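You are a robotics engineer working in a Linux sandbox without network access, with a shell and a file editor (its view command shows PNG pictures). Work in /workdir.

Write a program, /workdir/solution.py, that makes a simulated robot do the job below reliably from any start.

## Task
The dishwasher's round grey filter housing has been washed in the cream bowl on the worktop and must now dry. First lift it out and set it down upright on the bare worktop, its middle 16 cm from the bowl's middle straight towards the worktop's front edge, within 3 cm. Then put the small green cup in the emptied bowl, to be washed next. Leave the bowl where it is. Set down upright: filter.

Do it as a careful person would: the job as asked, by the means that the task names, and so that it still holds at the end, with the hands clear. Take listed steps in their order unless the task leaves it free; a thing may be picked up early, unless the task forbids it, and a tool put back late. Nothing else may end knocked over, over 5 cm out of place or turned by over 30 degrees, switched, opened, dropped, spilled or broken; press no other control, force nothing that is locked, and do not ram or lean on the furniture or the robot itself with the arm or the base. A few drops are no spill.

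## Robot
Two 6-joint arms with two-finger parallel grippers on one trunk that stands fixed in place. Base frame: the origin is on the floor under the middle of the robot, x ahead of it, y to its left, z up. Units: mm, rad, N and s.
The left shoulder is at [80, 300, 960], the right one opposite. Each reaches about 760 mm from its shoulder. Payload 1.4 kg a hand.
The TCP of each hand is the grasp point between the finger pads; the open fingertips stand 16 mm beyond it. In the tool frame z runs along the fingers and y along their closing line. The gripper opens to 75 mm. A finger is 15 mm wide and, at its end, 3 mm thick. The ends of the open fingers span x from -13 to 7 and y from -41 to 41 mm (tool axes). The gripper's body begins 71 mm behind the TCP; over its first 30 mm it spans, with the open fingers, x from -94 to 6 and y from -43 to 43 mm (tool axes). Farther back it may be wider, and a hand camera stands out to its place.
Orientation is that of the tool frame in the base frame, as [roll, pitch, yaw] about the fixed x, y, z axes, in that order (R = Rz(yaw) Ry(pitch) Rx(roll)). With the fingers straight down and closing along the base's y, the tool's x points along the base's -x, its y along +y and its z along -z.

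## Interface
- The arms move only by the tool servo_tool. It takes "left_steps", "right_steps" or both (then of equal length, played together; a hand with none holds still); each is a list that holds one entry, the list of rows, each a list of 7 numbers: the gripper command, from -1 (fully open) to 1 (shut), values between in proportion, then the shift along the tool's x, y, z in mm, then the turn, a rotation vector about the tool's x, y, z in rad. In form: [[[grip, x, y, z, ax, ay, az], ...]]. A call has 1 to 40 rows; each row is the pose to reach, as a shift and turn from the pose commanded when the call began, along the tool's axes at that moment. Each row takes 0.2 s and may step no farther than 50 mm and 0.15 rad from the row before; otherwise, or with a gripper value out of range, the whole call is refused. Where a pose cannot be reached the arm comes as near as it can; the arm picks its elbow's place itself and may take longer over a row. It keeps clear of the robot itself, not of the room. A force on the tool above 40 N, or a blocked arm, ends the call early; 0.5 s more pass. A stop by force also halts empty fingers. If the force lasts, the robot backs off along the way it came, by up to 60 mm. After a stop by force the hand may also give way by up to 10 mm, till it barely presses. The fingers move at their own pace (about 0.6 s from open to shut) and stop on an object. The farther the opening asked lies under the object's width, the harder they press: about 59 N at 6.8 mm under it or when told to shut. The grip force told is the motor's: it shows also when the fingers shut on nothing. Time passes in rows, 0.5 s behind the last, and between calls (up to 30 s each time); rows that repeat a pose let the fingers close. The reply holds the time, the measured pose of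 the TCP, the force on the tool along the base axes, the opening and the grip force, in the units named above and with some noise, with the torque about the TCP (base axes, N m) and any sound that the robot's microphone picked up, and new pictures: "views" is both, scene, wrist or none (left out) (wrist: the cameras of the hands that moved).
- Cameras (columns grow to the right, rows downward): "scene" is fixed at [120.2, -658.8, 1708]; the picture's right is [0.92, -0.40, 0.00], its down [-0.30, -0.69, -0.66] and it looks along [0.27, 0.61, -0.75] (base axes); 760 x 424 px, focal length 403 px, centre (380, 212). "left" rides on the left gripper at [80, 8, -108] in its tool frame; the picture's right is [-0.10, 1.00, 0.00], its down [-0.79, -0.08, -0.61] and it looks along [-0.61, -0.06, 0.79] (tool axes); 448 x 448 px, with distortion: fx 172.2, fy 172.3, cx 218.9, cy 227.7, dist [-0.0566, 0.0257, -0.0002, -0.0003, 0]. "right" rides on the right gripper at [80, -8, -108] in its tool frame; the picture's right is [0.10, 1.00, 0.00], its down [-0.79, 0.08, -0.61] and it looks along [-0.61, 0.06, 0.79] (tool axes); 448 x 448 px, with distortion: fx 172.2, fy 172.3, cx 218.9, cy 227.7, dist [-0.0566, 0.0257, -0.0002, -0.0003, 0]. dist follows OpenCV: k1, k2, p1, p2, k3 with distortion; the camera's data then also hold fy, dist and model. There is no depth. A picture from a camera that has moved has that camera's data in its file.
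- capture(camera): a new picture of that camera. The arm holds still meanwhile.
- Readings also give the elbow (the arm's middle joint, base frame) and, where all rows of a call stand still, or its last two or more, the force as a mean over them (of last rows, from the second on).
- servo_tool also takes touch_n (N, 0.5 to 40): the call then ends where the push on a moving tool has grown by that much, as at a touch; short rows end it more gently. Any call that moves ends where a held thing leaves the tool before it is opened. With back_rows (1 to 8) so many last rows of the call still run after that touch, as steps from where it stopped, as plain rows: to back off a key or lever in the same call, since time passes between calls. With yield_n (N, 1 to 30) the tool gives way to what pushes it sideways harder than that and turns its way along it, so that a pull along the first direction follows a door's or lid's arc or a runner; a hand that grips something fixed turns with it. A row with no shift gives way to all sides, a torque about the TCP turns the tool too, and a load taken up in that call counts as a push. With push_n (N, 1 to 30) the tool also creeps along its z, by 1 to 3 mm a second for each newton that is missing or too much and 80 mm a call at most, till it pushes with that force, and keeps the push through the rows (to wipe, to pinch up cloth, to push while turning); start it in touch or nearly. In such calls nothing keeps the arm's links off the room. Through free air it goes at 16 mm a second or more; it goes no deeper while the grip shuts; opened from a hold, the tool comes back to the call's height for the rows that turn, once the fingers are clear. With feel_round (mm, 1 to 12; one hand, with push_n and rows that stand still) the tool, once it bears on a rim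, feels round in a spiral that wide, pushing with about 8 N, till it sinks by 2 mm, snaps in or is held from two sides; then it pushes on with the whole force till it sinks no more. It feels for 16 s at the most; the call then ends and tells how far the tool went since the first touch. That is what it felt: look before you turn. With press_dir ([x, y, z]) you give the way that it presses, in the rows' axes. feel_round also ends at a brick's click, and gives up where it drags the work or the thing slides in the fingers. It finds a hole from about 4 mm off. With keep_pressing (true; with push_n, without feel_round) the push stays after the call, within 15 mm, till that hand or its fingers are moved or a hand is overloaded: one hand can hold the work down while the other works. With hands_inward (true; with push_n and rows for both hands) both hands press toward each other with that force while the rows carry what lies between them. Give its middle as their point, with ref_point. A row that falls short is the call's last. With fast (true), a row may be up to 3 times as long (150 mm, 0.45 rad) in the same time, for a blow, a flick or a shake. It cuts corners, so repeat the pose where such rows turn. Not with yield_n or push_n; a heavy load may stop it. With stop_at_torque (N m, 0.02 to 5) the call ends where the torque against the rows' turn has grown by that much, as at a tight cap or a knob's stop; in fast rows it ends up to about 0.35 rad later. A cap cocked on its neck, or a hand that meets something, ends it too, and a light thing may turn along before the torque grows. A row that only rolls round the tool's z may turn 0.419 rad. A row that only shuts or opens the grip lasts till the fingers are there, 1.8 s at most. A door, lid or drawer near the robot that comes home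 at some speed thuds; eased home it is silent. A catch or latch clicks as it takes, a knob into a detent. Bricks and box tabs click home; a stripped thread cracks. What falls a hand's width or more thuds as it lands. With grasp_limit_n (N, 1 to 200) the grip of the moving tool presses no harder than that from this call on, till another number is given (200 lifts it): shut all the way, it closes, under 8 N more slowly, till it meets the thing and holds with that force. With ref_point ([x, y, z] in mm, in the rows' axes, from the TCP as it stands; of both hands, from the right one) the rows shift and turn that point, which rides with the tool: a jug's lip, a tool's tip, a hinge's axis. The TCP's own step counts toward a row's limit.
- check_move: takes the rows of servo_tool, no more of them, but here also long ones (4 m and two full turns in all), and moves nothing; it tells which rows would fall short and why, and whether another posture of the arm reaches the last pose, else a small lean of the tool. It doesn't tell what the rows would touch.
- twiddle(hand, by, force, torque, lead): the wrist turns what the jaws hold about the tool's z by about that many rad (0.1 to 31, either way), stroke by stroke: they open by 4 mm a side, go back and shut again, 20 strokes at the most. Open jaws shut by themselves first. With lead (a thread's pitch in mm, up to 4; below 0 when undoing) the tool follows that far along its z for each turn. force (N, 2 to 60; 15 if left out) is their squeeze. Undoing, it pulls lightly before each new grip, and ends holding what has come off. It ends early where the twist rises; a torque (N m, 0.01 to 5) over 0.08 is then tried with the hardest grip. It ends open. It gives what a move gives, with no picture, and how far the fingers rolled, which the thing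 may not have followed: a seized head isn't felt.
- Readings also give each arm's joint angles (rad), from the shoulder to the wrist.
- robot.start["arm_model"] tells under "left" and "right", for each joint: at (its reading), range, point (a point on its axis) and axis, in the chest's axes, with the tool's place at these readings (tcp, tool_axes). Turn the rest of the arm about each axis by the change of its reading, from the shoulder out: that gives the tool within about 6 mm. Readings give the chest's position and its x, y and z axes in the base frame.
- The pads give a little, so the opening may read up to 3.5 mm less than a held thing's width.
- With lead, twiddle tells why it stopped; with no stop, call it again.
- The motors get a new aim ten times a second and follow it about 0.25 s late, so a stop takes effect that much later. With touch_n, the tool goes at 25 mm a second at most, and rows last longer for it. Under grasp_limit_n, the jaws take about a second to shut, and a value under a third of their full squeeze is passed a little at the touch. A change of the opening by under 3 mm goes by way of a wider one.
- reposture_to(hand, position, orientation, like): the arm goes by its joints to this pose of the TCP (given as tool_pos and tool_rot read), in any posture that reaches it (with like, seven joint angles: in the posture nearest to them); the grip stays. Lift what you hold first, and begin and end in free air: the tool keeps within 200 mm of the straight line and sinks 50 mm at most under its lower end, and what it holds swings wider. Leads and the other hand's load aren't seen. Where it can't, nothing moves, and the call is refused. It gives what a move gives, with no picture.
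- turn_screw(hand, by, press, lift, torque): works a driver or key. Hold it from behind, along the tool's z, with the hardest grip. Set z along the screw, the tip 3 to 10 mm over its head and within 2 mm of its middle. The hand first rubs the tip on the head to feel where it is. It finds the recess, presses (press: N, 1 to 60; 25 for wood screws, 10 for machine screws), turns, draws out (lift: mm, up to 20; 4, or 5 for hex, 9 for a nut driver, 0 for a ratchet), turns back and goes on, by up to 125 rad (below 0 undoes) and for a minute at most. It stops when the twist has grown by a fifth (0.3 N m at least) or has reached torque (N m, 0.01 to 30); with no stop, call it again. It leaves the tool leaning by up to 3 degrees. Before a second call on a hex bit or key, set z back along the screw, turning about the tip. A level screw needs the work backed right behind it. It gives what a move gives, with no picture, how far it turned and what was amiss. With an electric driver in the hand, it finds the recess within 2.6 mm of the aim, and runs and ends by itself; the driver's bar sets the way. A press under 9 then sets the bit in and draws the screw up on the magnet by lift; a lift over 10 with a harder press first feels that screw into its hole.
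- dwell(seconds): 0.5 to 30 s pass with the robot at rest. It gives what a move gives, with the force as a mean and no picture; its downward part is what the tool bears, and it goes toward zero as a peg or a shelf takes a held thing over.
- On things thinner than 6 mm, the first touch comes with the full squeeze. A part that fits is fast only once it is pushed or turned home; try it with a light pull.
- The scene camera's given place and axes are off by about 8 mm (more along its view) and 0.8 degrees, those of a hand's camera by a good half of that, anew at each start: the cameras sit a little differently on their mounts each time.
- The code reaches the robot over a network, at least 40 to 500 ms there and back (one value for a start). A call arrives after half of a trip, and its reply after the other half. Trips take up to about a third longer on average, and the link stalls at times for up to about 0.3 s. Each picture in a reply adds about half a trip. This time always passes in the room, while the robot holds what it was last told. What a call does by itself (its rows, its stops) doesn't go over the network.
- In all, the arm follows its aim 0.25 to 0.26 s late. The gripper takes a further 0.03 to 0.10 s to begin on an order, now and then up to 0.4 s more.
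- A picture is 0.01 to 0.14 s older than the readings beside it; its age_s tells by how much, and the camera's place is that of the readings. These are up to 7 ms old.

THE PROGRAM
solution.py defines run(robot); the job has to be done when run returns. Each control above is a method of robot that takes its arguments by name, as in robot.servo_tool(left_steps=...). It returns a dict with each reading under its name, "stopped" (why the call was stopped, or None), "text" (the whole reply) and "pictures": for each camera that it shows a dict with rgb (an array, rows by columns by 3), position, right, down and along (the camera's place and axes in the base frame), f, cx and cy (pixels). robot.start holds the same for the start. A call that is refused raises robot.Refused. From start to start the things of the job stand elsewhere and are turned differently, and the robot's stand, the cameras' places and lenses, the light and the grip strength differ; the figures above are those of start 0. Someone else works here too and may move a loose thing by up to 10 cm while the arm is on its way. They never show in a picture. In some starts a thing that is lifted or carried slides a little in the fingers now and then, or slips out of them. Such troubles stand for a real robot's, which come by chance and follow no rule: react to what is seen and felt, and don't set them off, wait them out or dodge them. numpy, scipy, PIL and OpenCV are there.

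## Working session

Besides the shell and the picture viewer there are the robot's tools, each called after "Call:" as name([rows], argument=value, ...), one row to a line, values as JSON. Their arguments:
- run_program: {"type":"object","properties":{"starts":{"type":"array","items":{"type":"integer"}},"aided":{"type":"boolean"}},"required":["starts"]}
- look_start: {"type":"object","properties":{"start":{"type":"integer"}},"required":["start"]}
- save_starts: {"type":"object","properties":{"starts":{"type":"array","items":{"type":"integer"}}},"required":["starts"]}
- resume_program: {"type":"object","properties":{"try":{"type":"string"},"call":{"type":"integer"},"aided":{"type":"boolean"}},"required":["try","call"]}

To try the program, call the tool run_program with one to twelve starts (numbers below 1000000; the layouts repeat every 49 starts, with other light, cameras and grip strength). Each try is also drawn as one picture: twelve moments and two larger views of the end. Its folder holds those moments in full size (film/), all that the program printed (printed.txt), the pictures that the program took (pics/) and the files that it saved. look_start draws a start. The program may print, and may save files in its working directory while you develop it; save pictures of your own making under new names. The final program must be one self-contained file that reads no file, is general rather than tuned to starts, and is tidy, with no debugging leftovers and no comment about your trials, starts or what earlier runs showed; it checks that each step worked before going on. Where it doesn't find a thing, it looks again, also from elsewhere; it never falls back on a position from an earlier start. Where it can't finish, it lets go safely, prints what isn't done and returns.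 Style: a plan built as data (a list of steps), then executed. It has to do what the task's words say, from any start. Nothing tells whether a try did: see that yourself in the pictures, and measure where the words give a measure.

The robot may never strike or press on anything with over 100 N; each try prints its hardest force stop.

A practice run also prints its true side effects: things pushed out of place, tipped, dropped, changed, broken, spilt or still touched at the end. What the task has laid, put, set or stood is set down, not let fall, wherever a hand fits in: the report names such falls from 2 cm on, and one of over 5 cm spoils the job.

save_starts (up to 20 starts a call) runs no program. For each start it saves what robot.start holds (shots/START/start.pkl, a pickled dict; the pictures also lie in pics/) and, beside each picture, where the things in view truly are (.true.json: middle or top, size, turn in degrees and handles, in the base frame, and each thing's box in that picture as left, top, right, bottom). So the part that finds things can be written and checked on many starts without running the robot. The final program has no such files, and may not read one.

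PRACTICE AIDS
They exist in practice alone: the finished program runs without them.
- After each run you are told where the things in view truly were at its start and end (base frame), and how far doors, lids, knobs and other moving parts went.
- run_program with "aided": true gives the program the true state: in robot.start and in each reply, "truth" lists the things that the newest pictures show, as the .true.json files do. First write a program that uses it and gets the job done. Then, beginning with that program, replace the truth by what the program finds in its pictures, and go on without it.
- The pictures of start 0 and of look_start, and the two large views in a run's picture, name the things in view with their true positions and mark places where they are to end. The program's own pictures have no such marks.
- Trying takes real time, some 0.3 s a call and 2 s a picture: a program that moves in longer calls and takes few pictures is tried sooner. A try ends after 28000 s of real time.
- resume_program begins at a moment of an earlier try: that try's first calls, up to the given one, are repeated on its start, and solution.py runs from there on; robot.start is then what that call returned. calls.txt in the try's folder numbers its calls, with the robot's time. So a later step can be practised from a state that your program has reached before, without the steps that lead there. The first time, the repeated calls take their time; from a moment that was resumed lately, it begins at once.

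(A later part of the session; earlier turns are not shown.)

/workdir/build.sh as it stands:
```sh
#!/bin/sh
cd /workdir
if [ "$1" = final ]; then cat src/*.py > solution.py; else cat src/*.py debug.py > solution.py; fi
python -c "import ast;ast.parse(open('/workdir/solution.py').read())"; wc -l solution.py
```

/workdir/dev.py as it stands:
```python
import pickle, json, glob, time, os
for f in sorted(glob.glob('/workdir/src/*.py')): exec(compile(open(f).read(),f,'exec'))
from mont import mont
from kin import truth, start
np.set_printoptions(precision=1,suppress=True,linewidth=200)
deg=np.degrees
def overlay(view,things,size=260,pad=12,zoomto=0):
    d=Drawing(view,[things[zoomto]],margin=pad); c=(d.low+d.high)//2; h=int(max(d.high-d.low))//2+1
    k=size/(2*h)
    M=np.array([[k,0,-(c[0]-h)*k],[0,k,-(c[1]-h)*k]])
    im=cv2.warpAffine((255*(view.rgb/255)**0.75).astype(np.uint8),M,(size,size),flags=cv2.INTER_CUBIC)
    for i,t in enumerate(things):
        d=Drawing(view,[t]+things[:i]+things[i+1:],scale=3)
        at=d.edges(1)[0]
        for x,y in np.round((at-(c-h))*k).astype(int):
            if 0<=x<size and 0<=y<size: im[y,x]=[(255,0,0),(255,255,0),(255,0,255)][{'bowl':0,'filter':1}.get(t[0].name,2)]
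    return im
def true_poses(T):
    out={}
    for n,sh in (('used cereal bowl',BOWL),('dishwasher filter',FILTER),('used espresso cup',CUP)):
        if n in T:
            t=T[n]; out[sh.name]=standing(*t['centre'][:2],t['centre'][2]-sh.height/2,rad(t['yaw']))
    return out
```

```bash
cd /workdir; cat src/c_arm.py src/d_plan.py
```

```text
# ---------------------------------------------------------------- arms

JOINTS = [0, 1, 3, 4, 5, 6]
SHOULDER = np.eye(6)[1]
FRICTION = np.array([3, 11, 3, 3, 4, 4]) / 1000  # how far each joint trails its aim
FULL_OPENING = 75.0


class Setback(Exception):
    """A step didn't work out."""


class Linkage:
    """An arm's kinematics: a swing, three parallel hinges, and a wrist whose two axes meet."""

    def __init__(self, model, chest):
        self.at, self.limits = np.array(model["at"])[JOINTS], np.array(model["range"])[JOINTS]
        self.points = chest.apply(np.array(model["point"])[JOINTS])
        self.axes = unit(np.array(model["axis"])[JOINTS] @ chest.R.T)
        self.tool = chest @ Pose(np.array(model["tcp"]), from_rotvec(to_rotvec(np.array(model["tool_axes"]).T)))
        self.wrist = self.points[4] + self.axes[4] * ((self.points[5] - self.points[4]) @ self.axes[4])

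    def pose(self, angles):
        pose = self.tool
        for point, axis, change in zip(self.points[::-1], self.axes[::-1], (angles - self.at).T[::-1]):
            rotation = turn(axis, change)
            pose = Pose(point - rotation @ point, rotation) @ pose
        return pose

    def solve(self, pose):
        """The joint angles for a pose, and the reach (mm) and joint travel (rad) that are left to spare."""
        base, shoulder, elbow, hinge = self.points[:4]
        vertical, across, _, _, sideways, last = self.axes
        motion = pose @ self.tool.inverse()
        swing = angle_about(vertical, self.wrist - base, motion.apply(self.wrist) - base)
        unswung = turn(vertical, -swing)
        motion = Pose(base - unswung @ base, unswung) @ motion
        side = np.sign(np.cross(across, last) @ sideways)
        pitch = angle_about(across, sideways, side * np.cross(across, motion.R @ last))
        rest = turn(across, -pitch) @ motion.R
        yaw = angle_about(sideways, last, rest @ last)
        roll = angle_about(last, sideways, turn(sideways, -yaw) @ rest @ sideways)
        span = motion.apply(self.wrist) + turn(across, pitch) @ (hinge - self.wrist) - shoulder
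        upper, fore = elbow - shoulder, hinge - elbow
        cosine = (length(span) ** 2 - upper @ upper - fore @ fore) / (2 * length(upper) * length(fore))
        bend = np.arccos(np.clip(cosine, -1, 1)) - angle_about(across, upper, fore)
        lift = angle_about(across, upper + turn(across, bend) @ fore, span)
        angles = self.at + np.stack([swing, lift, bend, pitch - lift - bend, yaw, roll], -1)
        travel = np.minimum(angles - self.limits[:, 0], self.limits[:, 1] - angles).min(-1)
        return angles, length(upper) + length(fore) - length(span), travel


class Arm:
    """One arm. Its poses are true ones: the readings, mended by the error that its camera last saw."""

    def __init__(self, robot, side):
        self.robot, self.side = robot, side
        chest = Pose(np.array(robot.start["chest position"]), np.array(robot.start["chest axes"]).T)
        self.linkage = Linkage(robot.start["arm_model"][side], chest)
        self.shift, self.twist = np.zeros(3), np.eye(3)
        self.camera_offsets, self.failed_ways = [], []
        self.grip = -1.0
        self.read(robot.start)
        self.aim, self.way, self.sag = self.angles, np.zeros(6), np.zeros(6)

    def read(self, reply):
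        self.reading = Pose(np.array(reply[f"{self.side}_tool_pos"]),
                            Rotation.from_euler("xyz", reply[f"{self.side}_tool_rot"]).as_matrix())
        self.angles = self.linkage.solve(self.reading)[0]
        self.opening = reply[f"{self.side}_gripper_width"]
        return reply

    def mended(self, pose):
        return Pose(pose.p + self.shift, self.twist @ pose.R)

    def mend(self, correction):
        tool = correction @ self.tool
        self.shift, self.twist = tool.p - self.reading.p, tool.R @ self.reading.R.T

    @property
    def tool(self):
        return self.mended(self.reading)

    @property
    def parts(self):
        return [(fingers(self.opening), self.tool), (PALM, self.tool)]

    def solve(self, pose):
        return self.linkage.solve(Pose(pose.p - self.shift, self.twist.T @ pose.R))

    def angles_for(self, pose):
        angles, reach, travel = self.solve(pose)
        if reach < 1 or travel < 0.01:
            raise Setback(f"a pose is out of the {self.side} arm's reach")
        return angles

    def send(self, rows, **options):
        reply = self.read(self.robot.servo_tool(**{f"{self.side}_steps": [rows]}, **options))
        if reply["stopped"] or "out of reach" in reply["text"]:
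            self.aim, self.way = self.angles, np.zeros(6)
            raise Setback(f"the {self.side} arm stopped short: {reply['stopped'] or 'out of reach'}")
        return reply

    def view(self):
        """A new picture. Where open fingers show in it, they tell how the camera sits on its mount."""
        picture = self.send([[self.grip] + 6 * [0.0]], views="wrist")["pictures"][self.side]
        view = View(picture, self.tool @ self.reading.inverse())
        if self.opening > FULL_OPENING - 3:
            (shape, tool), palm = self.parts
            seen = align(view, shape, tool, [palm], tool, Slack(6, 6, rad(0.3)), (12, 8, 6, 4, 3, 3, 3))
            self.camera_offsets.append((match(view, shape, seen, [palm]), (tool.inverse() @ seen).p))
        clearest = sorted(self.camera_offsets, key=first, reverse=True)[:3]
        if clearest:
            view.camera = view.camera.shifted(-self.tool.R @ np.median([offset for _, offset in clearest], axis=0))
        return view

    def play(self, aims, pace):
        """Lead the joints through some aims, the tool going pace mm a row at most."""
        path = [self.aim]
        for aim in aims:
            fine = self.linkage.pose(np.linspace(path[-1], aim, 21))
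            steps = fine[:-1].inverse() @ fine[1:]
            rows = 20 * max(length(steps.p).max(), 400 * length(to_rotvec(steps.R)).max()) / pace
            path.extend(np.linspace(path[-1], aim, int(rows) + 2)[1:])
        for start in range(0, len(path) - 1, 40):
            poses = self.linkage.pose(np.array(path[start:start + 41]))
            steps = poses[0].inverse() @ poses[1:]
            self.send(np.c_[np.full(len(steps.p), self.grip), steps.p, to_rotvec(steps.R)].tolist())
        self.aim = path[-1]

    def follow(self, waypoints, pace=20):
        """Take the joints through some angles, aiming beyond them by as much as they trail."""
        aims, last = [], self.angles
        for angles in waypoints:
            self.way = np.where(np.abs(angles - last) > 0.0015, np.sign(angles - last), self.way)
            lead = self.sag + FRICTION * self.way
            aims += [angles + lead] if aims else [last + lead, angles + lead]
            last = angles
        self.play(aims + aims[-1:], pace)
        self.sag = np.clip(self.sag + 0.4 * (last - self.angles), -0.03, 0.03)

    def reach(self, pose, tolerance=2.0, pace=10):
        for _ in range(3):
            self.follow([self.angles_for(pose)], pace)
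            if length(self.tool.p - pose.p) < tolerance:
                break
        if length(self.tool.p - pose.p) > tolerance + 6:
            raise Setback(f"something is in the {self.side} hand's way")

    def lower(self, goal, till_touch=True):
        """Sink by the shoulder to some joint angles, or on till the hand stops following; then stop pressing."""
        end = self.linkage.pose(goal).p
        down = SHOULDER / flat_distance(end, self.linkage.points[1])
        for height in (34, 24):
            self.follow([goal - height * down], 12)
        if self.reading.p[2] - end[2] > 32:
            raise Setback(f"something is in the {self.side} hand's way")
        lead, heights = self.aim - self.angles, 2 * [self.reading.p[2]]
        for sunk in range(4, 64, 4):
            self.play(2 * [self.aim + 4 * down], 10)
            heights.append(self.reading.p[2])
            touches = heights[-3] - heights[-1] < 3 and heights[0] - heights[-1] < sunk - 5.5
            if touches or not till_touch and heights[-1] < end[2] + 1:
                return self.play(2 * [self.angles + lead], 10)
        raise Setback(f"there is nothing under the {self.side} hand's load")

    def open_to(self, opening):
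        self.grip = 1 - 2 * min(opening / FULL_OPENING, 1)
        self.play(2 * [self.aim], 10)

    def release(self, opening):
        self.open_to(opening)
        self.sag = np.zeros(6)

    def withdraw(self, tool, distance):
        """Draw back along the fingers from a pose: upward if they are level, else easing the lower one down."""
        slope = tool.R[2, 1]
        way = unit(-tool.R[:, 2] + (0.5 * UP if abs(slope) < 0.2 else -slope * tool.R[:, 1] / 6))
        self.follow([self.solve(tool.shifted(way * gone))[0] for gone in (0, distance / 2, distance)], 8)

    def rest_pose(self, swing):
        """The tool drawn back from the worktop and swung outward, as the readings have it."""
        base = self.linkage.points[0]
        azimuth = swing * np.sign(base[1])
        return Pose(np.r_[base[:2], WORKTOP_Z] + turn(UP, azimuth) @ (240, 0, 180), pointing(azimuth, rad(30)))

    def reposture(self, pose):
        self.read(self.robot.reposture_to(hand=self.side, position=pose.p.tolist(),
                                          orientation=Rotation.from_matrix(pose.R).as_euler("xyz").tolist()))
        self.aim = self.linkage.solve(pose)[0]
        self.way, self.sag = np.sign(self.aim - self.angles), np.zeros(6)


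# ---------------------------------------------------------------- choosing grasps and paths

FINGER_TIP, FINGER_ROOT = 16.0, -71.0
# The palm with the wrist, and the camera on its stalk, as boxes in the tool frame.
HAND_BOXES = np.array([[(-94, -55, -200), (8, 55, FINGER_ROOT)], [(8, -24, -135), (97, 24, -102)]])
HAND_POINTS = np.array([point for low, high in HAND_BOXES for point in itertools.product(*np.linspace(low, high, 3).T)]
                       + list(itertools.product((-4, 7), (-40, 0, 40), (-30, FINGER_TIP))))
APPROACH, WORST_COST = 35.0, 3.0
AZIMUTHS = rad(np.arange(0, 360, 10))


def hand_gap(tool, opening, points):
    """How near the hand comes to some points; below 0 where one lies inside it."""
    x, y, z = np.moveaxis(tool.inverse().apply(points).astype(np.float32), -1, 0)
    thick, back = (np.interp(z, FINGER[:, 0], FINGER[:, k]) for k in (1, 2))
    gaps = []
    for low, high in [((back, opening / 2, FINGER_ROOT), (7, opening / 2 + thick, FINGER_TIP)), *HAND_BOXES]:
        beyond = [np.maximum(a - value, value - b) for value, a, b in zip((x, np.abs(y), z), low, high)]
        outside = np.sqrt(sum(np.maximum(part, 0) ** 2 for part in beyond))
        gaps.append((outside + np.minimum(np.maximum.reduce(beyond), 0)).min(-1))
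    return np.min(gaps, axis=0)


class Handling:
    """The ways to hold a thing: tool poses [azimuth, style] in its own frame, each with a cost.

    widths are the least and greatest openings of a good hold. The thing is let go at the first of leans, or,
    with the fingers level, at most the second of them away from that.
    """

    def __init__(self, shape, styles, opening, widths, leans=(0, 0), costs=0.0):
        self.shape, self.opening, self.widths, self.leans = shape, opening, widths, leans
        self.grasps = Pose(np.zeros(3), turn(UP, AZIMUTHS[:, None])) @ styles
        self.costs = costs + np.zeros(self.grasps.p.shape[:2])
        open_ = self.costs < np.inf
        self.costs[open_] += np.exp(-(hand_gap(self.grasps[open_], opening, shape.corners) - 5) / 1.5) / 2

    def placings(self, place, grasp):
        """The tool's poses [option, ...] for letting go at a place, and their costs."""
        tool, (wanted, most) = place @ grasp, self.leans
        if not most:
            return tool[None], 0.0
        tilts = rad(np.arange(15, 66, 5)).reshape((-1,) + tool.lean.ndim * (1,))
        rotation = pointing(np.arctan2(tool.R[..., 1, 2], tool.R[..., 0, 2]), tilts)
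        held = Pose(place.apply(self.shape.middle), rotation @ undone(grasp.R))
        excess = np.abs(held.lean - wanted) / most
        return held @ grasp.shifted(-self.shape.middle), np.where(excess < 1, 0.8 * excess ** 2, np.inf)


def by_the_bar():
    tilt, roll, slant = combinations(rad(np.arange(0, 56, 5)), rad([-90, 90]), rad(np.arange(-10, 51, 10)))
    styles = Pose(UP * BAR_HEIGHT, pointing(0, tilt) @ turn(UP, roll) @ turn(Y_AXIS, -slant)).backed(2)
    across = np.abs(np.cos(AZIMUTHS[:, None])) < 0.01
    return Handling(FILTER, styles, 24.0, (2.5, 14), costs=np.where(across, 0, np.inf))


def by_the_sides():
    tilt = rad(np.arange(15, 66, 5))
    return Handling(CUP, Pose(np.tile(UP * 45, (len(tilt), 1)), pointing(0, tilt)), FULL_OPENING, (54, 66), (0, rad(22)))


def by_sides_or_ends():
    """For the cup on its side: the fingers close across it or, where they can't, on its rim and foot."""
    tilt, skew = combinations(rad(np.arange(-65, 136, 10)), rad([-18, -9, 0, 9, 18]))
    sides = Pose(UP * 42, turn(X_AXIS, skew) @ pointing(0, tilt)).backed(2)
    roll, tilt, skew = combinations(rad([-90, 90]), rad([80, 90, 100]), rad([-10, 0, 10]))
    ends = Pose(CUP.middle, pointing(0, tilt) @ turn(UP, roll + skew)).backed(2)
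    costs = np.r_[np.zeros(len(sides.p)), np.full(len(ends.p), 0.4)]
    styles = Pose(np.r_[sides.p, ends.p], np.r_[sides.R, ends.R])
    return Handling(CUP, styles, FULL_OPENING, (45, 72), (LYING_LEAN[CUP], rad(50)), costs)


HANDLING = {FILTER: by_the_bar(), CUP: by_the_sides()}
FALLEN_HANDLING = {**HANDLING, CUP: by_sides_or_ends()}


@dataclass(frozen=True)
class Move:
    """One carry: the arm, its tool's pose in the thing's frame, and the thing's pose when let go."""
    cost: float
    arm: Arm
    grasp: Pose
    place: Pose


def cheapest(moves):
    return min((move for move in moves if move and move.cost < np.inf), key=lambda move: move.cost, default=None)


def pose_costs(arm, tools, opening, obstacles, costs=0.0):
    """How awkward each tool pose is to reach and leave, by the room that joints and hand have left."""
    costs = costs + np.zeros(tools.lean.shape)
    for distance in (0, APPROACH):
        fit = costs < WORST_COST
        way = tools[fit].backed(distance)
        angles, reach, travel = arm.solve(way)
        more = np.where((reach > 3) & (travel > 0.03), np.exp(-reach / 10) + np.exp(-travel / 0.06), np.inf)
        more += 0.1 * (angles[:, 4] - np.pi / 2) ** 2 + 0.002 * (angles[:, 5] - arm.angles[5]) ** 2
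        costs[fit] += more + np.exp(-(way.apply(HAND_POINTS)[..., 2].min(-1) - WORKTOP_Z - 4) / 6)
    for distance, (shape, pose) in itertools.product((0, APPROACH), obstacles):
        near = (costs < WORST_COST) & (flat_distance(tools.p, pose.p) < 280)
        gaps = hand_gap(tools[near].backed(distance), opening, pose.apply(shape.corners))
        costs[near] += np.exp(-(gaps - 3) / 6) / 2
    return np.where(costs < WORST_COST, costs, np.inf)


def place_costs(arm, handling, spot, obstacles, styles=slice(None)):
    """The cost of letting go on a spot, by the hand's azimuth and style."""
    tools, costs = handling.placings(standing(*spot), handling.grasps[:, styles])
    return pose_costs(arm, tools, handling.opening, obstacles, costs).min(0)


def by_yaw(costs):
    """Costs [hand's azimuth, style] as [thing's yaw, azimuth in its frame, style]."""
    steps = np.arange(len(AZIMUTHS))
    return costs[np.add.outer(steps, steps) % len(steps)]


def best_move(arms, handling, pose, targets, obstacles):
    """The cheapest carry to one of some (spot, further cost by the thing's yaw there) targets."""
    moves, turning, tools = [], 0.02 * wrap(AZIMUTHS - pose.yaw) ** 2, pose @ handling.grasps
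    for arm in arms:
        picks = pose_costs(arm, tools, handling.opening, obstacles, handling.costs)
        picks += sum(0.6 * np.exp(-(length(tools.R[..., 2] - way) / 0.35) ** 2) for way in arm.failed_ways)
        styles = np.argsort(picks.min(0))[:12 if handling.leans[0] else None]
        for spot, further in targets if picks.min() < np.inf else []:
            costs = picks[:, styles] + by_yaw(place_costs(arm, handling, spot, obstacles, styles))
            costs += (turning + further)[:, None, None]
            yaw, azimuth, style = np.unravel_index(np.argmin(costs), costs.shape)
            moves.append(Move(costs.min(), arm, handling.grasps[azimuth, styles[style]], standing(*spot, AZIMUTHS[yaw])))
    return cheapest(moves)


def halt_targets(arms, handling, spot, halts, obstacles):
    """Spots where the thing could be set down on its way, each with the cost of going on from there."""
    endings = [place_costs(arm, handling, spot, obstacles).min(0) + handling.costs for arm in arms]
    targets = []
    for halt in halts:
        tools = standing(*halt) @ handling.grasps
        onward = [by_yaw(pose_costs(arm, tools, handling.opening, obstacles)) + ending
                  for arm, ending in zip(arms, endings)]
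        targets.append((halt, np.min(onward, axis=(0, 2, 3)) + 0.4))
    return sorted(targets, key=lambda target: np.sort(target[1])[:12].mean())[:12]


def best_placing(arm, handling, grasp, place, obstacles):
    """The cheapest tool pose to let go of a thing, as it now lies in the hand, at about a planned place."""
    spins = rad(np.arange(-40, 41, 5))
    tools, costs = handling.placings(Pose(np.tile(place.p, (len(spins), 1)), place.spun(spins).R), grasp)
    costs = pose_costs(arm, tools, handling.opening, obstacles, costs + spins ** 2)
    if costs.min() == np.inf:
        raise Setback(f"the {handling.shape.name} can't be set down as it is held")
    return tools[np.unravel_index(np.argmin(costs), costs.shape)]


def headroom(arm, path, points, obstacles, margin):
    """The least shoulder lift that keeps some points of the tool frame above everything along a path."""
    for lift in np.arange(0, 0.7, 0.01):
        swept = arm.mended(arm.linkage.pose(path - lift * SHOULDER)).apply(points)
        floor = np.full(swept.shape[:-1], WORKTOP_Z)
        for shape, pose in obstacles:
            corners, middle = pose.apply(shape.corners), pose.apply(shape.middle)
            over = flat_distance(swept, middle) < flat_distance(corners, middle).max() + margin
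            floor[over] = floor[over].clip(corners[:, 2].max())
        if (swept[..., 2] > floor + margin).all():
            break
    return lift * SHOULDER


def travel(arm, goal, points, obstacles, margin, pace):
    """Go up as far as needed and across to above some joint angles."""
    lift = headroom(arm, np.linspace(arm.angles, goal, 25), points, obstacles, margin)
    arm.follow([arm.angles - lift, goal - lift], pace)
```

```bash
cd /workdir; cat src/e_job.py; cat debug.py; cat tip.py; cat ed.py tr.sh cup.sh
```

```text
# ---------------------------------------------------------------- keeping track of things

WORK_AREA, WORK_RADIUS = standing(550, 30), 420.0
REST_SWING = rad(40)
FALLEN_LEAN = rad(12)
SHARE_IN_BOWL = {FILTER: 0.3, CUP: 0.025}  # how much of the bowl's mouth shows a thing that is in it, at least
FAR_DOUBT, NEAR_DOUBT = 45.0, 20.0  # how far off a hand may be before and after its first look


class Room:
    """The arms, and where the things were last seen."""

    def __init__(self, robot):
        self.robot = robot
        self.arms = [Arm(robot, side) for side in ("left", "right")]
        self.poses, self.dropped = {}, set()
        self.overview = None

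    def others(self, *shapes):
        return [(shape, pose) for shape, pose in self.poses.items() if shape not in shapes]

    def in_bowl(self, shape):
        return shape is not BOWL and flat_distance(self.poses[shape].apply(shape.middle), self.poses[BOWL].p) < 55

    def rest(self, arm, swing=REST_SWING):
        pose = arm.rest_pose(swing)
        goal = arm.linkage.solve(pose)[0]
        if self.poses and np.abs(goal - arm.angles).max() > 0.05:
            travel(arm, goal, HAND_POINTS, self.others(), 35, 40)
        arm.reposture(pose)

    def views(self):
        """Pictures of the worktop from ever other places, each with how far off its camera may be."""
        for swing in (REST_SWING, 0, -REST_SWING / 2):
            for arm in self.arms:
                self.rest(arm, swing)
            self.overview = View(self.robot.capture(camera="scene")["pictures"]["scene"])
            yield self.overview, Slack(40, 5, rad(1), np.inf)
            for arm in self.arms if swing <= 0 else []:
                yield arm.view(), Slack(60, 20, rad(4), np.inf)

    def guesses(self, shape):
        """Where to look on the worktop, and how far around: near where a thing was, and then all over."""
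        if shape in self.poses:
            yield standing(*self.poses[shape].p[:2]), 130
        yield WORK_AREA, WORK_RADIUS

    def find_bowl(self, view, slack):
        models = [BOWL.holding(FILTER, standing(0, 0, SEAT[FILTER])), BOWL]
        for guess, radius in self.guesses(BOWL):
            fit, pose = max((search(view, model, guess, [], radius, slack) for model in models), key=first)
            if fit > FAIR_MATCH and pose.p[0] < FARTHEST_X:
                return standing(*pose.p[:2])

    def find(self, view, shape, found, slack):
        """Look for a thing in the bowl and then on the worktop, standing or fallen."""
        bowl, others = found[BOWL], list(found.items())
        if view.share(MAIN_COLOURS[shape], bowl.apply(disc(66, BOWL.height))[None]) > SHARE_IN_BOWL[shape]:
            guess = bowl.shifted(UP * SEAT[shape])
            fit, pose = search(view, shape, guess, others, 20, slack)
            return standing(*(pose if fit > FAIR_MATCH else guess).p[:2], guess.p[2], pose.yaw)
        for guess, radius in self.guesses(shape):
            fit, pose = search(view, shape, guess, others, radius, slack)
            pose = standing(*pose.p[:2], yaw=pose.yaw)
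            if fit < CLEAR_MATCH:
                fallen = search_fallen(view, shape, likeliest_spot(view, shape, guess, radius), others, slack, False)
                fit, pose = max((fit, pose), (fallen[0] - 0.08, fallen[1]), key=first)
            if fit > FAIR_MATCH and pose.p[0] < FARTHEST_X:
                return pose

    def survey(self):
        """Draw the hands back and find all the things anew."""
        found = {}
        for view, slack in self.views():
            for shape in (BOWL, FILTER, CUP):
                if shape not in found and (shape is BOWL or BOWL in found):
                    pose = self.find_bowl(view, slack) if shape is BOWL else self.find(view, shape, found, slack)
                    if pose is not None:
                        found[shape] = pose
            if len(found) == 3:
                break
        else:
            raise Setback("not found: " + ", ".join(s.name for s in (BOWL, FILTER, CUP) if s not in found))
        self.poses = found
        for arm in self.arms:
            self.rest(arm)

    def sight(self, arm, shape, view, doubt, held=()):
        """Find a thing in a hand's picture. What differs from where it was is the arm's error, unless it has moved.

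        held lists the (shape, pose) in the hand. Returns whether the thing has moved.
        """
        base, carried = BOWL if self.in_bowl(shape) else shape, dict(held)
        group = [base] + [s for s in (FILTER, CUP) if base is BOWL and s not in carried and self.in_bowl(s)]
        model, known = base, self.poses[base]
        for member in group[1:]:
            model = model.holding(member, known.inverse() @ self.poses[member])
        others = arm.parts + list(held) + self.others(*group, *carried)
        fallen = known.lean > FALLEN_LEAN
        slack = Slack(doubt, 0.7 * doubt, rad(10 if fallen else 1.5 + doubt / 12), rad(30) * (doubt > NEAR_DOUBT))
        fit, seen = search(view, model, known, others, doubt, slack)
        if fit < CLEAR_MATCH:
            far_fit, far_seen = search(view, model, known, others, 130, slack)
            fit, seen = max((fit, seen), (far_fit - 0.1, far_seen), key=first)
        if fit < WEAK_MATCH:
            raise Setback(f"the {shape.name} isn't in the {arm.side} hand's picture")
        rotation = seen.R if fallen else least_turn(seen.R[:, 2], known.R[:, 2]) @ seen.R
        offset = (seen.apply(base.middle) - known.apply(base.middle)) * (1, 1, 0)
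        moved = length(offset) > doubt
        pose = Pose(known.apply(base.middle) + moved * offset - rotation @ base.middle, rotation)
        for member in group:
            self.poses[member] = pose @ known.inverse() @ self.poses[member]
        correction = pose @ seen.inverse()
        arm.mend(correction)
        view.camera = correction @ view.camera
        if shape is not base:
            self.sight_in_bowl(arm, shape, view)
        return moved

    def sight_in_bowl(self, arm, shape, view):
        others, pose, slack = arm.parts + self.others(shape), self.poses[shape], Slack(8, 3, rad(6), rad(45))
        pose = spin_to_handle(view, shape, align(view, shape, pose, others, pose, slack), others, slack)
        fit = match(view, shape, pose, others)
        if fit < FAIR_MATCH:
            fallen = search_fallen(view, shape, pose.apply(shape.middle), others, Slack(15, 10, 0), True)
            fit, pose = max((fit, pose), (fallen[0] - 0.1, fallen[1]), key=first)
        self.poses[shape] = pose
        return fit

    def bare_spots(self, shape):
        """Spots between a thing and the bowl, off the worktop's edge, with nothing but wood near them."""
        here, bowl = self.poses[shape].p, self.poses[BOWL].p
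        front = min(here[0], bowl[0] - FILTER_DISTANCE) + 25
        low, high = sorted((here[1], bowl[1]))
        for x, y in itertools.product(np.arange(front, front + 200, 40), np.arange(low - 40, high + 60, 40)):
            spot = np.array([x, y, WORKTOP_Z])
            taken = any(flat_distance(spot, pose.p) < other.radius + 85 for other, pose in self.others(shape))
            if not taken and self.overview.share([WOOD, CREAM], spot + disc(48, 0)[None]) > 0.93:
                yield spot


# ---------------------------------------------------------------- carrying one thing

BOWL_LOOKOUT = 100.0


class Carry:
    """Taking a thing to a spot given from the bowl, or to a halt on the way there. Each step checks itself."""

    def __init__(self, room, shape, offset):
        self.room, self.shape, self.offset = room, shape, offset
        self.handling = self.move = self.grasp = self.origin = None

    @property
    def arm(self):
        return self.move.arm

    @property
    def obstacles(self):
        return self.room.others(self.shape)

    @property
    def target(self):
        return self.room.poses[BOWL].p + self.offset

    @property
    def wanted_tool(self):
        return self.room.poses[self.shape] @ self.move.grasp

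    @property
    def held(self):
        return self.arm.tool @ self.grasp.inverse()

    @property
    def placing_tool(self):
        return best_placing(self.arm, self.handling, self.grasp, self.move.place, self.obstacles)

    def choose(self, arms=None):
        """Pick arm and grasp. Where the hand doesn't fit into the bowl with a lying cup, it stays a little higher."""
        room, shape, arms = self.room, self.shape, arms or self.room.arms
        self.handling = (FALLEN_HANDLING if room.poses[shape].lean > FALLEN_LEAN else HANDLING)[shape]
        upright = self.handling is HANDLING[shape]
        targets = [(self.target + UP * rise, 0.04 * rise) for rise in ([0] if upright else [0, 7, 14])]
        move = best_move(arms, self.handling, room.poses[shape], targets, self.obstacles)
        if move is None or upright and move.cost > 1.1:
            halts = halt_targets(room.arms, HANDLING[shape], self.target, room.bare_spots(shape), self.obstacles)
            halts = halts if upright else [(spot, np.median(onward)) for spot, onward in halts]
            move = cheapest([move, best_move(arms, self.handling, room.poses[shape], halts, self.obstacles)])
        if move is None:
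            raise Setback(f"no hand can take the {shape.name} to its place")
        self.move = move

    def look_from_above(self):
        """Hover high over the thing, look, and choose anew, till the hand hovers over the grasp that it will take."""
        arm = self.arm
        arm.open_to(FULL_OPENING)
        for look in range(4):
            aimed, things = self.wanted_tool, self.room.others()
            goal = arm.angles_for(aimed.backed(APPROACH))
            goal = goal - headroom(arm, goal[None], HAND_POINTS, things, 50)
            travel(arm, goal, HAND_POINTS, things, 35, 40)
            arm.follow([goal])
            self.room.sight(arm, self.shape, arm.view(), FAR_DOUBT)
            if look == 0 or not is_near(aimed, self.wanted_tool, 10, rad(8)):
                self.choose([arm])
            if is_near(aimed, self.wanted_tool, 20, rad(23)):
                return
        raise Setback(f"the {self.shape.name} isn't found twice in one place")

    def close_in(self):
        """Near the thing along the fingers, looking again at each stop."""
        arm = self.arm
        arm.open_to(self.handling.opening)
        for distance, rise in ((APPROACH + 10, 15), (APPROACH - 5, 0)):
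            for _ in range(3):
                arm.reach(self.wanted_tool.backed(distance).shifted(UP * rise), 2 + rise / 4)
                before = self.wanted_tool.inverse() @ arm.tool
                if self.room.sight(arm, self.shape, arm.view(), NEAR_DOUBT):
                    raise Setback(f"the {self.shape.name} has been moved")
                if length((self.wanted_tool.inverse() @ arm.tool).p - before.p) < 4 + rise:
                    break
        for distance in (APPROACH / 2, 0):
            arm.reach(self.wanted_tool.backed(distance), 2.5, 6)

    def grip(self):
        self.arm.open_to(0)
        self.check_hold()
        self.arm.failed_ways.clear()
        self.grasp, self.origin = self.room.poses[self.shape].inverse() @ self.arm.tool, self.arm.angles

    def check_hold(self):
        least, most = self.handling.widths
        if not least < self.arm.opening < most:
            raise Setback(f"the {self.shape.name} isn't in the fingers: they are {self.arm.opening:.0f} mm apart")

    def look_at_load(self):
        """See how the thing lies in the hand. Returns the picture."""
        arm, view = self.arm, self.arm.view()
        seen = align(view, self.shape, self.held, arm.parts + self.obstacles, self.held, Slack(8, 8, rad(6)))
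        self.grasp = seen.inverse() @ arm.tool
        return view

    def carry_to(self, goal):
        points = np.r_[HAND_POINTS, self.grasp.inverse().apply(self.shape.corners[::5])]
        travel(self.arm, goal, points, self.obstacles, 25, 20)
        self.check_hold()

    def bring(self):
        """Lift the thing clear and take it near its place. Stop short of the bowl and look where it is."""
        tool, target = self.placing_tool, self.target
        short = max(BOWL_LOOKOUT - flat_distance(tool.p, self.room.poses[BOWL].p), 0)
        self.carry_to(self.arm.angles_for(tool.shifted(short * (0.6 * UP - unit(tool.R[:, 2] * (1, 1, 0))))))
        view = self.look_at_load()
        if short:
            self.room.sight(self.arm, BOWL, view, FAR_DOUBT, [(self.shape, self.held)])
            self.move = replace(self.move, place=self.move.place.shifted(self.target - target))

    def set_down(self):
        goal = self.arm.angles_for(self.placing_tool)
        self.carry_to(goal)
        self.arm.lower(goal, till_touch=self.move.place.p[2] < self.target[2] + 3)
        self.check_hold()

    def let_go(self):
        """Open, centre the fingers on the thing as it has settled, draw them back, and see that it stays."""
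        arm, shape, grasp = self.arm, self.shape, self.grasp
        arm.release(max(opening for opening in np.arange(self.handling.opening, FULL_OPENING + 1, 2)
                        if opening == self.handling.opening or hand_gap(grasp, opening, shape.corners) > 4))
        self.look_at_load()
        stood = self.room.poses[shape] = self.held
        self.grasp = None
        self.room.dropped.discard(shape)
        aside = arm.tool.inverse().apply(stood.apply(self.move.grasp.p))[1]
        tool = arm.tool.shifted(np.clip(aside, -10, 10) * arm.tool.R[:, 1])
        for _ in range(3):
            arm.withdraw(tool, APPROACH)
            fit, seen = search(arm.view(), shape, stood, arm.parts + self.obstacles, 40, Slack(20, 20, rad(8)))
            if fit < FAIR_MATCH or length(seen.apply(grasp.p) - arm.tool.p) > APPROACH / 2:
                return
            tool = tool.shifted(-4 * UP)
        raise Setback(f"the {shape.name} clings to the fingers")

    def note_failure(self):
        """A way in that led to no hold is tried again only for want of a better one."""
        if self.move is not None and self.origin is None:
            self.arm.failed_ways.append(self.wanted_tool.R[:, 2])

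    def put_back(self):
        """Set what the hand still holds down where it came from."""
        if self.grasp is not None:
            self.arm.open_to(0)
            if self.arm.opening < 2.5:
                if self.held.p[2] > self.target[2] + 30:
                    self.room.dropped.add(self.shape)
                self.grasp = None
            else:
                self.carry_to(self.origin)
                self.arm.lower(self.origin)

    def free_hand(self):
        if self.grasp is not None:
            self.let_go()
        elif self.move is not None:
            self.arm.release(max(self.handling.opening, self.arm.opening))
            self.arm.withdraw(self.arm.tool, APPROACH)


# ---------------------------------------------------------------- the plan

FILTER_DISTANCE = 160.0
ROUNDS = 12


@dataclass(frozen=True)
class Goal:
    """A thing is to stand at an offset from the bowl, within a tolerance; steps are how it gets there."""
    words: str
    shape: Shape
    offset: np.ndarray
    tolerance: float
    steps: list

    def is_met(self, room):
        """A thing that has slipped out of the hand onto its place is still to be set down properly."""
        pose = room.poses[self.shape]
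        in_place = flat_distance(pose.p, room.poses[BOWL].p + self.offset) < self.tolerance
        return in_place and pose.lean < FALLEN_LEAN and self.shape not in room.dropped


CARRY_STEPS = [Carry.choose, Carry.look_from_above, Carry.close_in, Carry.grip, Carry.bring, Carry.set_down,
               Carry.let_go]
RECOVERY_STEPS = [Carry.note_failure, Carry.put_back, Carry.free_hand]
PLAN = [
    Goal("stand the filter on the worktop in front of the bowl", FILTER, -FILTER_DISTANCE * X_AXIS, 18, CARRY_STEPS),
    Goal("put the cup in the bowl", CUP, SEAT[CUP] * UP, 40, CARRY_STEPS),
]


def run(robot):
    room, pending = Room(robot), PLAN
    for round_number in range(ROUNDS + 1):
        carry = None
        try:
            room.survey()
            pending = [goal for goal in PLAN if not goal.is_met(room)]
            if not pending or round_number == ROUNDS:
                break
            carry = Carry(room, pending[0].shape, pending[0].offset)
            for step in pending[0].steps:
                step(carry)
        except (Setback, robot.Refused) as setback:
            print(f"Setback: {setback}")
            if carry is None:
                break
            for step in RECOVERY_STEPS:
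                with contextlib.suppress(Setback, robot.Refused):
                    step(carry)
    print("\n".join(f"Not done: {goal.words}" for goal in pending) or "Done.")


# ======================================================================== development logging
import pickle as _pk, time as _tm, traceback as _tb
np.set_printoptions(precision=1, suppress=True, linewidth=220)
_L = open("trace.txt", "w"); _N = [0]; _IMS = []; _REC = []; _T = {}
def _log(*a):
    print(*a, file=_L); _L.flush()
def _lean(R): return np.degrees(to_rotvec(least_turn(UP, R[:, 2])))[:2]
def _ps(p): return f"{p.p} lean{_lean(p.R)} yaw{np.degrees(p.yaw):.0f}"
def _overlay(view, things, label, size=300):
    d = Drawing(view, things[:1], margin=14); c = (d.low + d.high) // 2; h = int(max(d.high - d.low)) // 2 + 1; k = size / (2 * h)
    im = cv2.warpAffine((255 * (view.rgb / 255) ** 0.75).astype(np.uint8), np.array([[k, 0, -(c[0] - h) * k], [0, k, -(c[1] - h) * k]]), (size, size), flags=cv2.INTER_CUBIC)
    for i, t in enumerate(things):
        if t[0].name == "palm": continue
        for x, y in np.round((Drawing(view, [t] + things[:i] + things[i + 1:], scale=3).edges(2)[0] - (c - h)) * k).astype(int):
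            if 0 <= x < size and 0 <= y < size: im[y, x] = {"bowl": (255, 0, 0), "filter": (255, 255, 0), "cup": (255, 0, 255)}.get(t[0].name, (0, 255, 255))
    cv2.putText(im, f"{_N[0]} {label}", (3, 14), 0, 0.45, (255, 255, 0), 1); _IMS.append(im)
class _Proxy:
    def __init__(s, r): s.r = r; s.start = r.start; s.Refused = r.Refused
    def __getattr__(s, n):
        f = getattr(s.r, n)
        def g(**k):
            o = f(**k); _N[0] += 1; _T["last"] = o
            if o.get("stopped") or "out of reach" in o["text"] or "sound" in o["text"] or "heard" in o["text"]:
                _log(f"  #{_N[0]} !!", o.get("stopped"), [l for l in o["text"].split("\n") if not l.startswith(("left_", "right_", "chest", "left j", "right j"))])
            if "truth" in o and o.get("pictures"):
                _log(f"  #{_N[0]} truth", [(t["name"].split()[-1], t["centre"], t.get("yaw"), t.get("tilt")) for t in o["truth"] if t["name"].split()[-1] in ("filter", "bowl", "cup")])
            return o
        return g
def _wrap(owner, name, after):
    f = owner[name] if isinstance(owner, dict) else getattr(owner, name)
    def g(*a, **k):
        r = f(*a, **k); after(r, *a, **k); return r
    g.__name__ = name
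    owner.__setitem__(name, g) if isinstance(owner, dict) else setattr(owner, name, g)
    return g
def _after_search(r, view, shape, guess, others, radius, slack):
    if radius in (10, 15, 35): return
    _log(f"  #{_N[0]} search {shape.name} r{radius:.0f} fit {r[0]:.2f} d{r[1].apply(shape.middle) - guess.apply(shape.middle)} {_ps(r[1])}")
_wrap(globals(), "search", _after_search)
_wrap(globals(), "search_fallen", lambda r, v, sh, *a: _log(f"  #{_N[0]} fallen {sh.name} fit {r[0]:.2f} {_ps(r[1])}"))
def _after_play(r, a, aims, pace):
    cmd = a.linkage.pose(a.aim)
    _log(f"  #{_N[0]} {a.side[0]} t{_T['last']['clock']} at {a.tool.p} cmd-read {cmd.p - a.reading.p} sag {1000 * a.sag} w{a.opening} F{_T['last'][a.side + '_force']}")
_wrap(Arm, "play", _after_play)
_wrap(Arm, "reach", lambda r, a, pose, *x: _log(f"     reach err {a.tool.p - pose.p} {np.degrees(to_rotvec(a.tool.R @ pose.R.T))}"))
_wrap(Arm, "view", lambda r, a: a.opening > 72 and _log(f"  #{_N[0]} mount {a.camera_offsets[-1][0]:.2f} {a.camera_offsets[-1][1]}"))
def _after_sight(r, room, arm, shape, view, doubt, held=()):
    hidden = dict(held)
    _log(f"  #{_N[0]} sight {shape.name} moved {r} shift {arm.shift} twist {np.degrees(to_rotvec(arm.twist))} {_ps(room.poses[shape])}")
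    _overlay(view, [(shape, room.poses[shape])] + arm.parts + room.others(shape, *hidden) + list(hidden.items()), "sight")
_wrap(Room, "sight", _after_sight)
_wrap(Room, "sight_in_bowl", lambda r, *a: _log(f"  #{_N[0]} in bowl fit {r:.2f}"))
def _after_survey(r, room):
    _log(f"#{_N[0]} SURVEY", {s.name: _ps(p) for s, p in room.poses.items()})
    _overlay(room.overview, room.others(), "survey")
_wrap(Room, "survey", _after_survey)
def _after_choose(r, c, arms=None):
    t = c.wanted_tool; p = c.move.place @ c.move.grasp
    f = lambda t: f"az{np.degrees(np.arctan2(t.R[1, 2], t.R[0, 2])):.0f} t{np.degrees(np.arccos(-t.R[2, 2])):.0f} r{c.arm.solve(t)[1]:.0f}"
    _log(f"  choose {c.shape.name} {c.arm.side} cost {c.move.cost:.2f} {f(t)} -> {f(p)} place {_ps(c.move.place)}")
_wrap(Carry, "choose", _after_choose)
def _after_grasp(view, c):
    g = c.grasp.inverse(); h = c.arm.tool @ g
    _log(f"  #{_N[0]} in hand {g.apply(c.shape.middle)} planned {c.move.grasp.inverse().apply(c.shape.middle)} turn {np.degrees(to_rotvec(g.R @ c.move.grasp.R))} {_ps(h)}")
    _overlay(view, [(c.shape, h)] + c.arm.parts, "held")
_wrap(Carry, "look_at_load", _after_grasp)
_wrap(Arm, "withdraw", lambda r, a, tool, d: _log(f"  #{_N[0]} withdrawn w{a.opening}, end err {tool.inverse().apply(a.tool.p)} from {tool.p}"))
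def _step(f):
    def g(c):
        _log(f"#{_N[0]} STEP {f.__name__} cpu {_tm.process_time():.0f}"); return getattr(Carry, f.__name__)(c)
    return g
RECOVERY_STEPS[:] = [_step(f) for f in RECOVERY_STEPS]
CARRY_STEPS[:] = [_step(f) for f in CARRY_STEPS]
_print = print
def print(*a, **k):
    _print(*a, **k)
    if "file" not in k: _log(f"#{_N[0]} PRINT", *a)
_run = run
def run(robot):
    try:
        _run(_Proxy(robot))
    except Exception:
        _log(_tb.format_exc()); _print(_tb.format_exc()[-900:])
    finally:
        n = len(_IMS); W = np.zeros((-(-n // 6) * 300 or 1, 1800, 3), np.uint8)
        for i, im in enumerate(_IMS): W[i // 6 * 300:i // 6 * 300 + 300, i % 6 * 300:i % 6 * 300 + 300] = im
        cv2.imwrite("fits.jpg", W[:, :, ::-1])


# ======================================================================== practice: lay the thing on its side once
_TIPPED = []
_bring = Carry.bring
def _tip(c):
    global TIP
    TIP = FILTER if c.room.poses[BOWL].p[0] < 660 else CUP
    if c.shape is not TIP or _TIPPED:
        return _bring(c)
    _TIPPED.append(1)
    rng = np.random.default_rng(int(c.room.poses[CUP].p[0] * 100)); n = 6000
    az, spin = rng.uniform(-np.pi, np.pi, (2, n)); here = c.room.poses[c.shape].p
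    lean = rad(60) if TIP is CUP else rad(rng.uniform(25, 80))
    Rm = turn(UP, az) @ turn(Y_AXIS, lean) @ turn(UP, spin)
    mid = here + rng.uniform(0, 0.4) * (c.target - here) + UP * 52 if TIP is CUP else here + rng.uniform(0, 0.6) * (c.target - here) + UP * 105
    if TIP is FILTER:
        Rm = np.tile(c.room.poses[FILTER].R, (n, 1, 1)); mid = here + rng.uniform(0.05, 0.6) * (c.target - here); mid[2] = WORKTOP_Z + 68 + 20 + 42
    tools = Pose(mid - Rm @ c.shape.middle, Rm) @ c.grasp
    ok = np.flatnonzero(pose_costs(c.arm, tools, c.handling.opening, c.obstacles) < 1.5)
    k = ok[np.argmin(np.abs(wrap(az[ok] - rng.uniform(-np.pi, np.pi))))]
    goal = c.arm.angles_for(tools[k]); c.carry_to(goal); c.arm.follow([goal]); c.arm.open_to(75)
    if TIP is FILTER: c.arm.withdraw(c.arm.tool, 50)
    raise Setback("practice tip")
Carry.bring = _tip
def sub(f,a,b):
    s=open(f).read(); assert s.count(a)==1,(f,a,s.count(a)); open(f,'w').write(s.replace(a,b))
def between(f,a,b,new):
    s=open(f).read(); i=s.index(a); j=s.index(b,i) if b else len(s); open(f,'w').write(s[:i]+new+s[j:])
H='src/a_head.py'; V='src/b_vision.py'; A='src/c_arm.py'; P='src/d_plan.py'; J='src/e_job.py'
#!/bin/sh
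# compact trace: tr.sh run start [from] [to]
awk -v a=${3:-0} -v b=${4:-9999} '{ if (match($0,/#[0-9]+/)) n=substr($0,RSTART+1,RLENGTH-1)+0; if (n>=a && n<=b) print }' runs/$1_start$2/trace.txt | sed -e 's/\.[0-9]\([] ,]\)/\1/g; s/  */ /g; s/\[ /[/g; s/lean\[-*0\. -*0\. *\]//g; s/ cpu [0-9]*//' | cut -c1-210
#!/bin/sh
./tr.sh $1 $2 $3 $4 | grep -e truth -e 'choose [cf]' -e '!!' -e 'in hand' -e SURVEY -e fallen -e 'sight' -e 'search cup' -e PRINT | sed -e "s/('filter', [^)]*), //; s/, ('bowl'[^)]*)//; s/{'bowl.*'cup'/cup/; s/the commanded pose.*//" | awk '/truth/{k=$0; sub(/.*truth/,"",k); if(k==last) next; last=k} {print}' | cut -c1-150
```

```bash
cd /workdir; ./build.sh; cat res.py; cat t6.py
```

```text
1366 solution.py
import sys,re,glob,ast,numpy as np
for d in sorted(glob.glob(f'runs/{sys.argv[1]}_start*'),key=lambda d:int(d.split('start')[1])):
    L=open(d+'/trace.txt').read().split('\n'); T={}; T0={}
    for l in L:
        if ' truth [' in l:
            for t in ast.literal_eval(l.split('truth',1)[1].strip()): T[t[0]]=t[1:]; T0.setdefault(t[0],t[1:])
    b=np.array(T['bowl'][0]); ch=[re.search(r'choose (\w+) (\w).* cost ([\d.]+)',a).groups() for a,b_ in zip(L,L[1:]) if '  choose' in a and 'STEP close_in' in b_]
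    print(d[5:],'filter',(np.array(T['filter'][0])-b+(160,0,-10)).astype(int),T['filter'][2],'cup',(np.array(T['cup'][0])-b).astype(int),T['cup'][2],'bowl',(b-T0['bowl'][0])[:2].astype(int),' '.join(c[0][0]+c[1]+c[2] for c in ch))
from dev import *
import re,sys,ast
class R: pass
def load(f):
    j=json.load(open(f[:-3]+'json')); j['rgb']=cv2.imread(f)[:,:,::-1]; return j
def truths(d):
    out={}
    for l in open(d+'/trace.txt'):
        if ' truth [' in l:
            out[int(re.search(r'#(\d+)',l).group(1))]={t[0]:t[1:] for t in ast.literal_eval(l.split('truth',1)[1].strip())}
    return out
if __name__=='__main__':
  np.set_printoptions(precision=0)
  for d in sys.argv[1:]:
    s=int(d.split('start')[1]); r=R(); r.start=start(s%49)
    TT=truths(d); last=prev=None
    for f in sorted(glob.glob(d+'/pics/*scene.png'))[1:]:
        n=int(os.path.basename(f)[:3]); T=TT.get(n)
        if not T or 'bowl' not in T: continue
        key=str({k:np.round(np.array(v[0])/5).tolist() for k,v in T.items()})
        if key==last: continue
        last=key
        room=Room(r); v=room.overview=View(load(f)); t0=time.time()
        sl=Slack(40,5,rad(1),np.inf); found={BOWL:room.find_bowl(v,sl)}
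        if found[BOWL] is None and prev: room.poses={BOWL:prev}; found[BOWL]=room.find_bowl(v,sl); room.poses={}; print("tracked")
        prev=found[BOWL] or prev
        if found[BOWL] is None: print(d[5:],n,'NO BOWL'); continue
        out=f"{d[5:]} #{n} m{match(v,BOWL,found[BOWL],[]):.2f}"
        e=found[BOWL].apply(BOWL.middle)-T['bowl'][0]
        for sh in (FILTER,CUP):
            p=room.find(v,sh,found,sl)
            if sh.name not in T: out+=f" | {sh.name} hidden {p and p.p}"
            elif p is not None:
                out+=f" | {sh.name} {p.apply(sh.middle)-T[sh.name][0]-e} lean {deg(p.lean):.0f}/{T[sh.name][2]} m{match(v,sh,p,list(found.items())):.2f}"; found[sh]=p
            else: out+=f" | {sh.name} NONE {T[sh.name]}"
        print(out,f"{time.time()-t0:.1f}s",flush=True)
```

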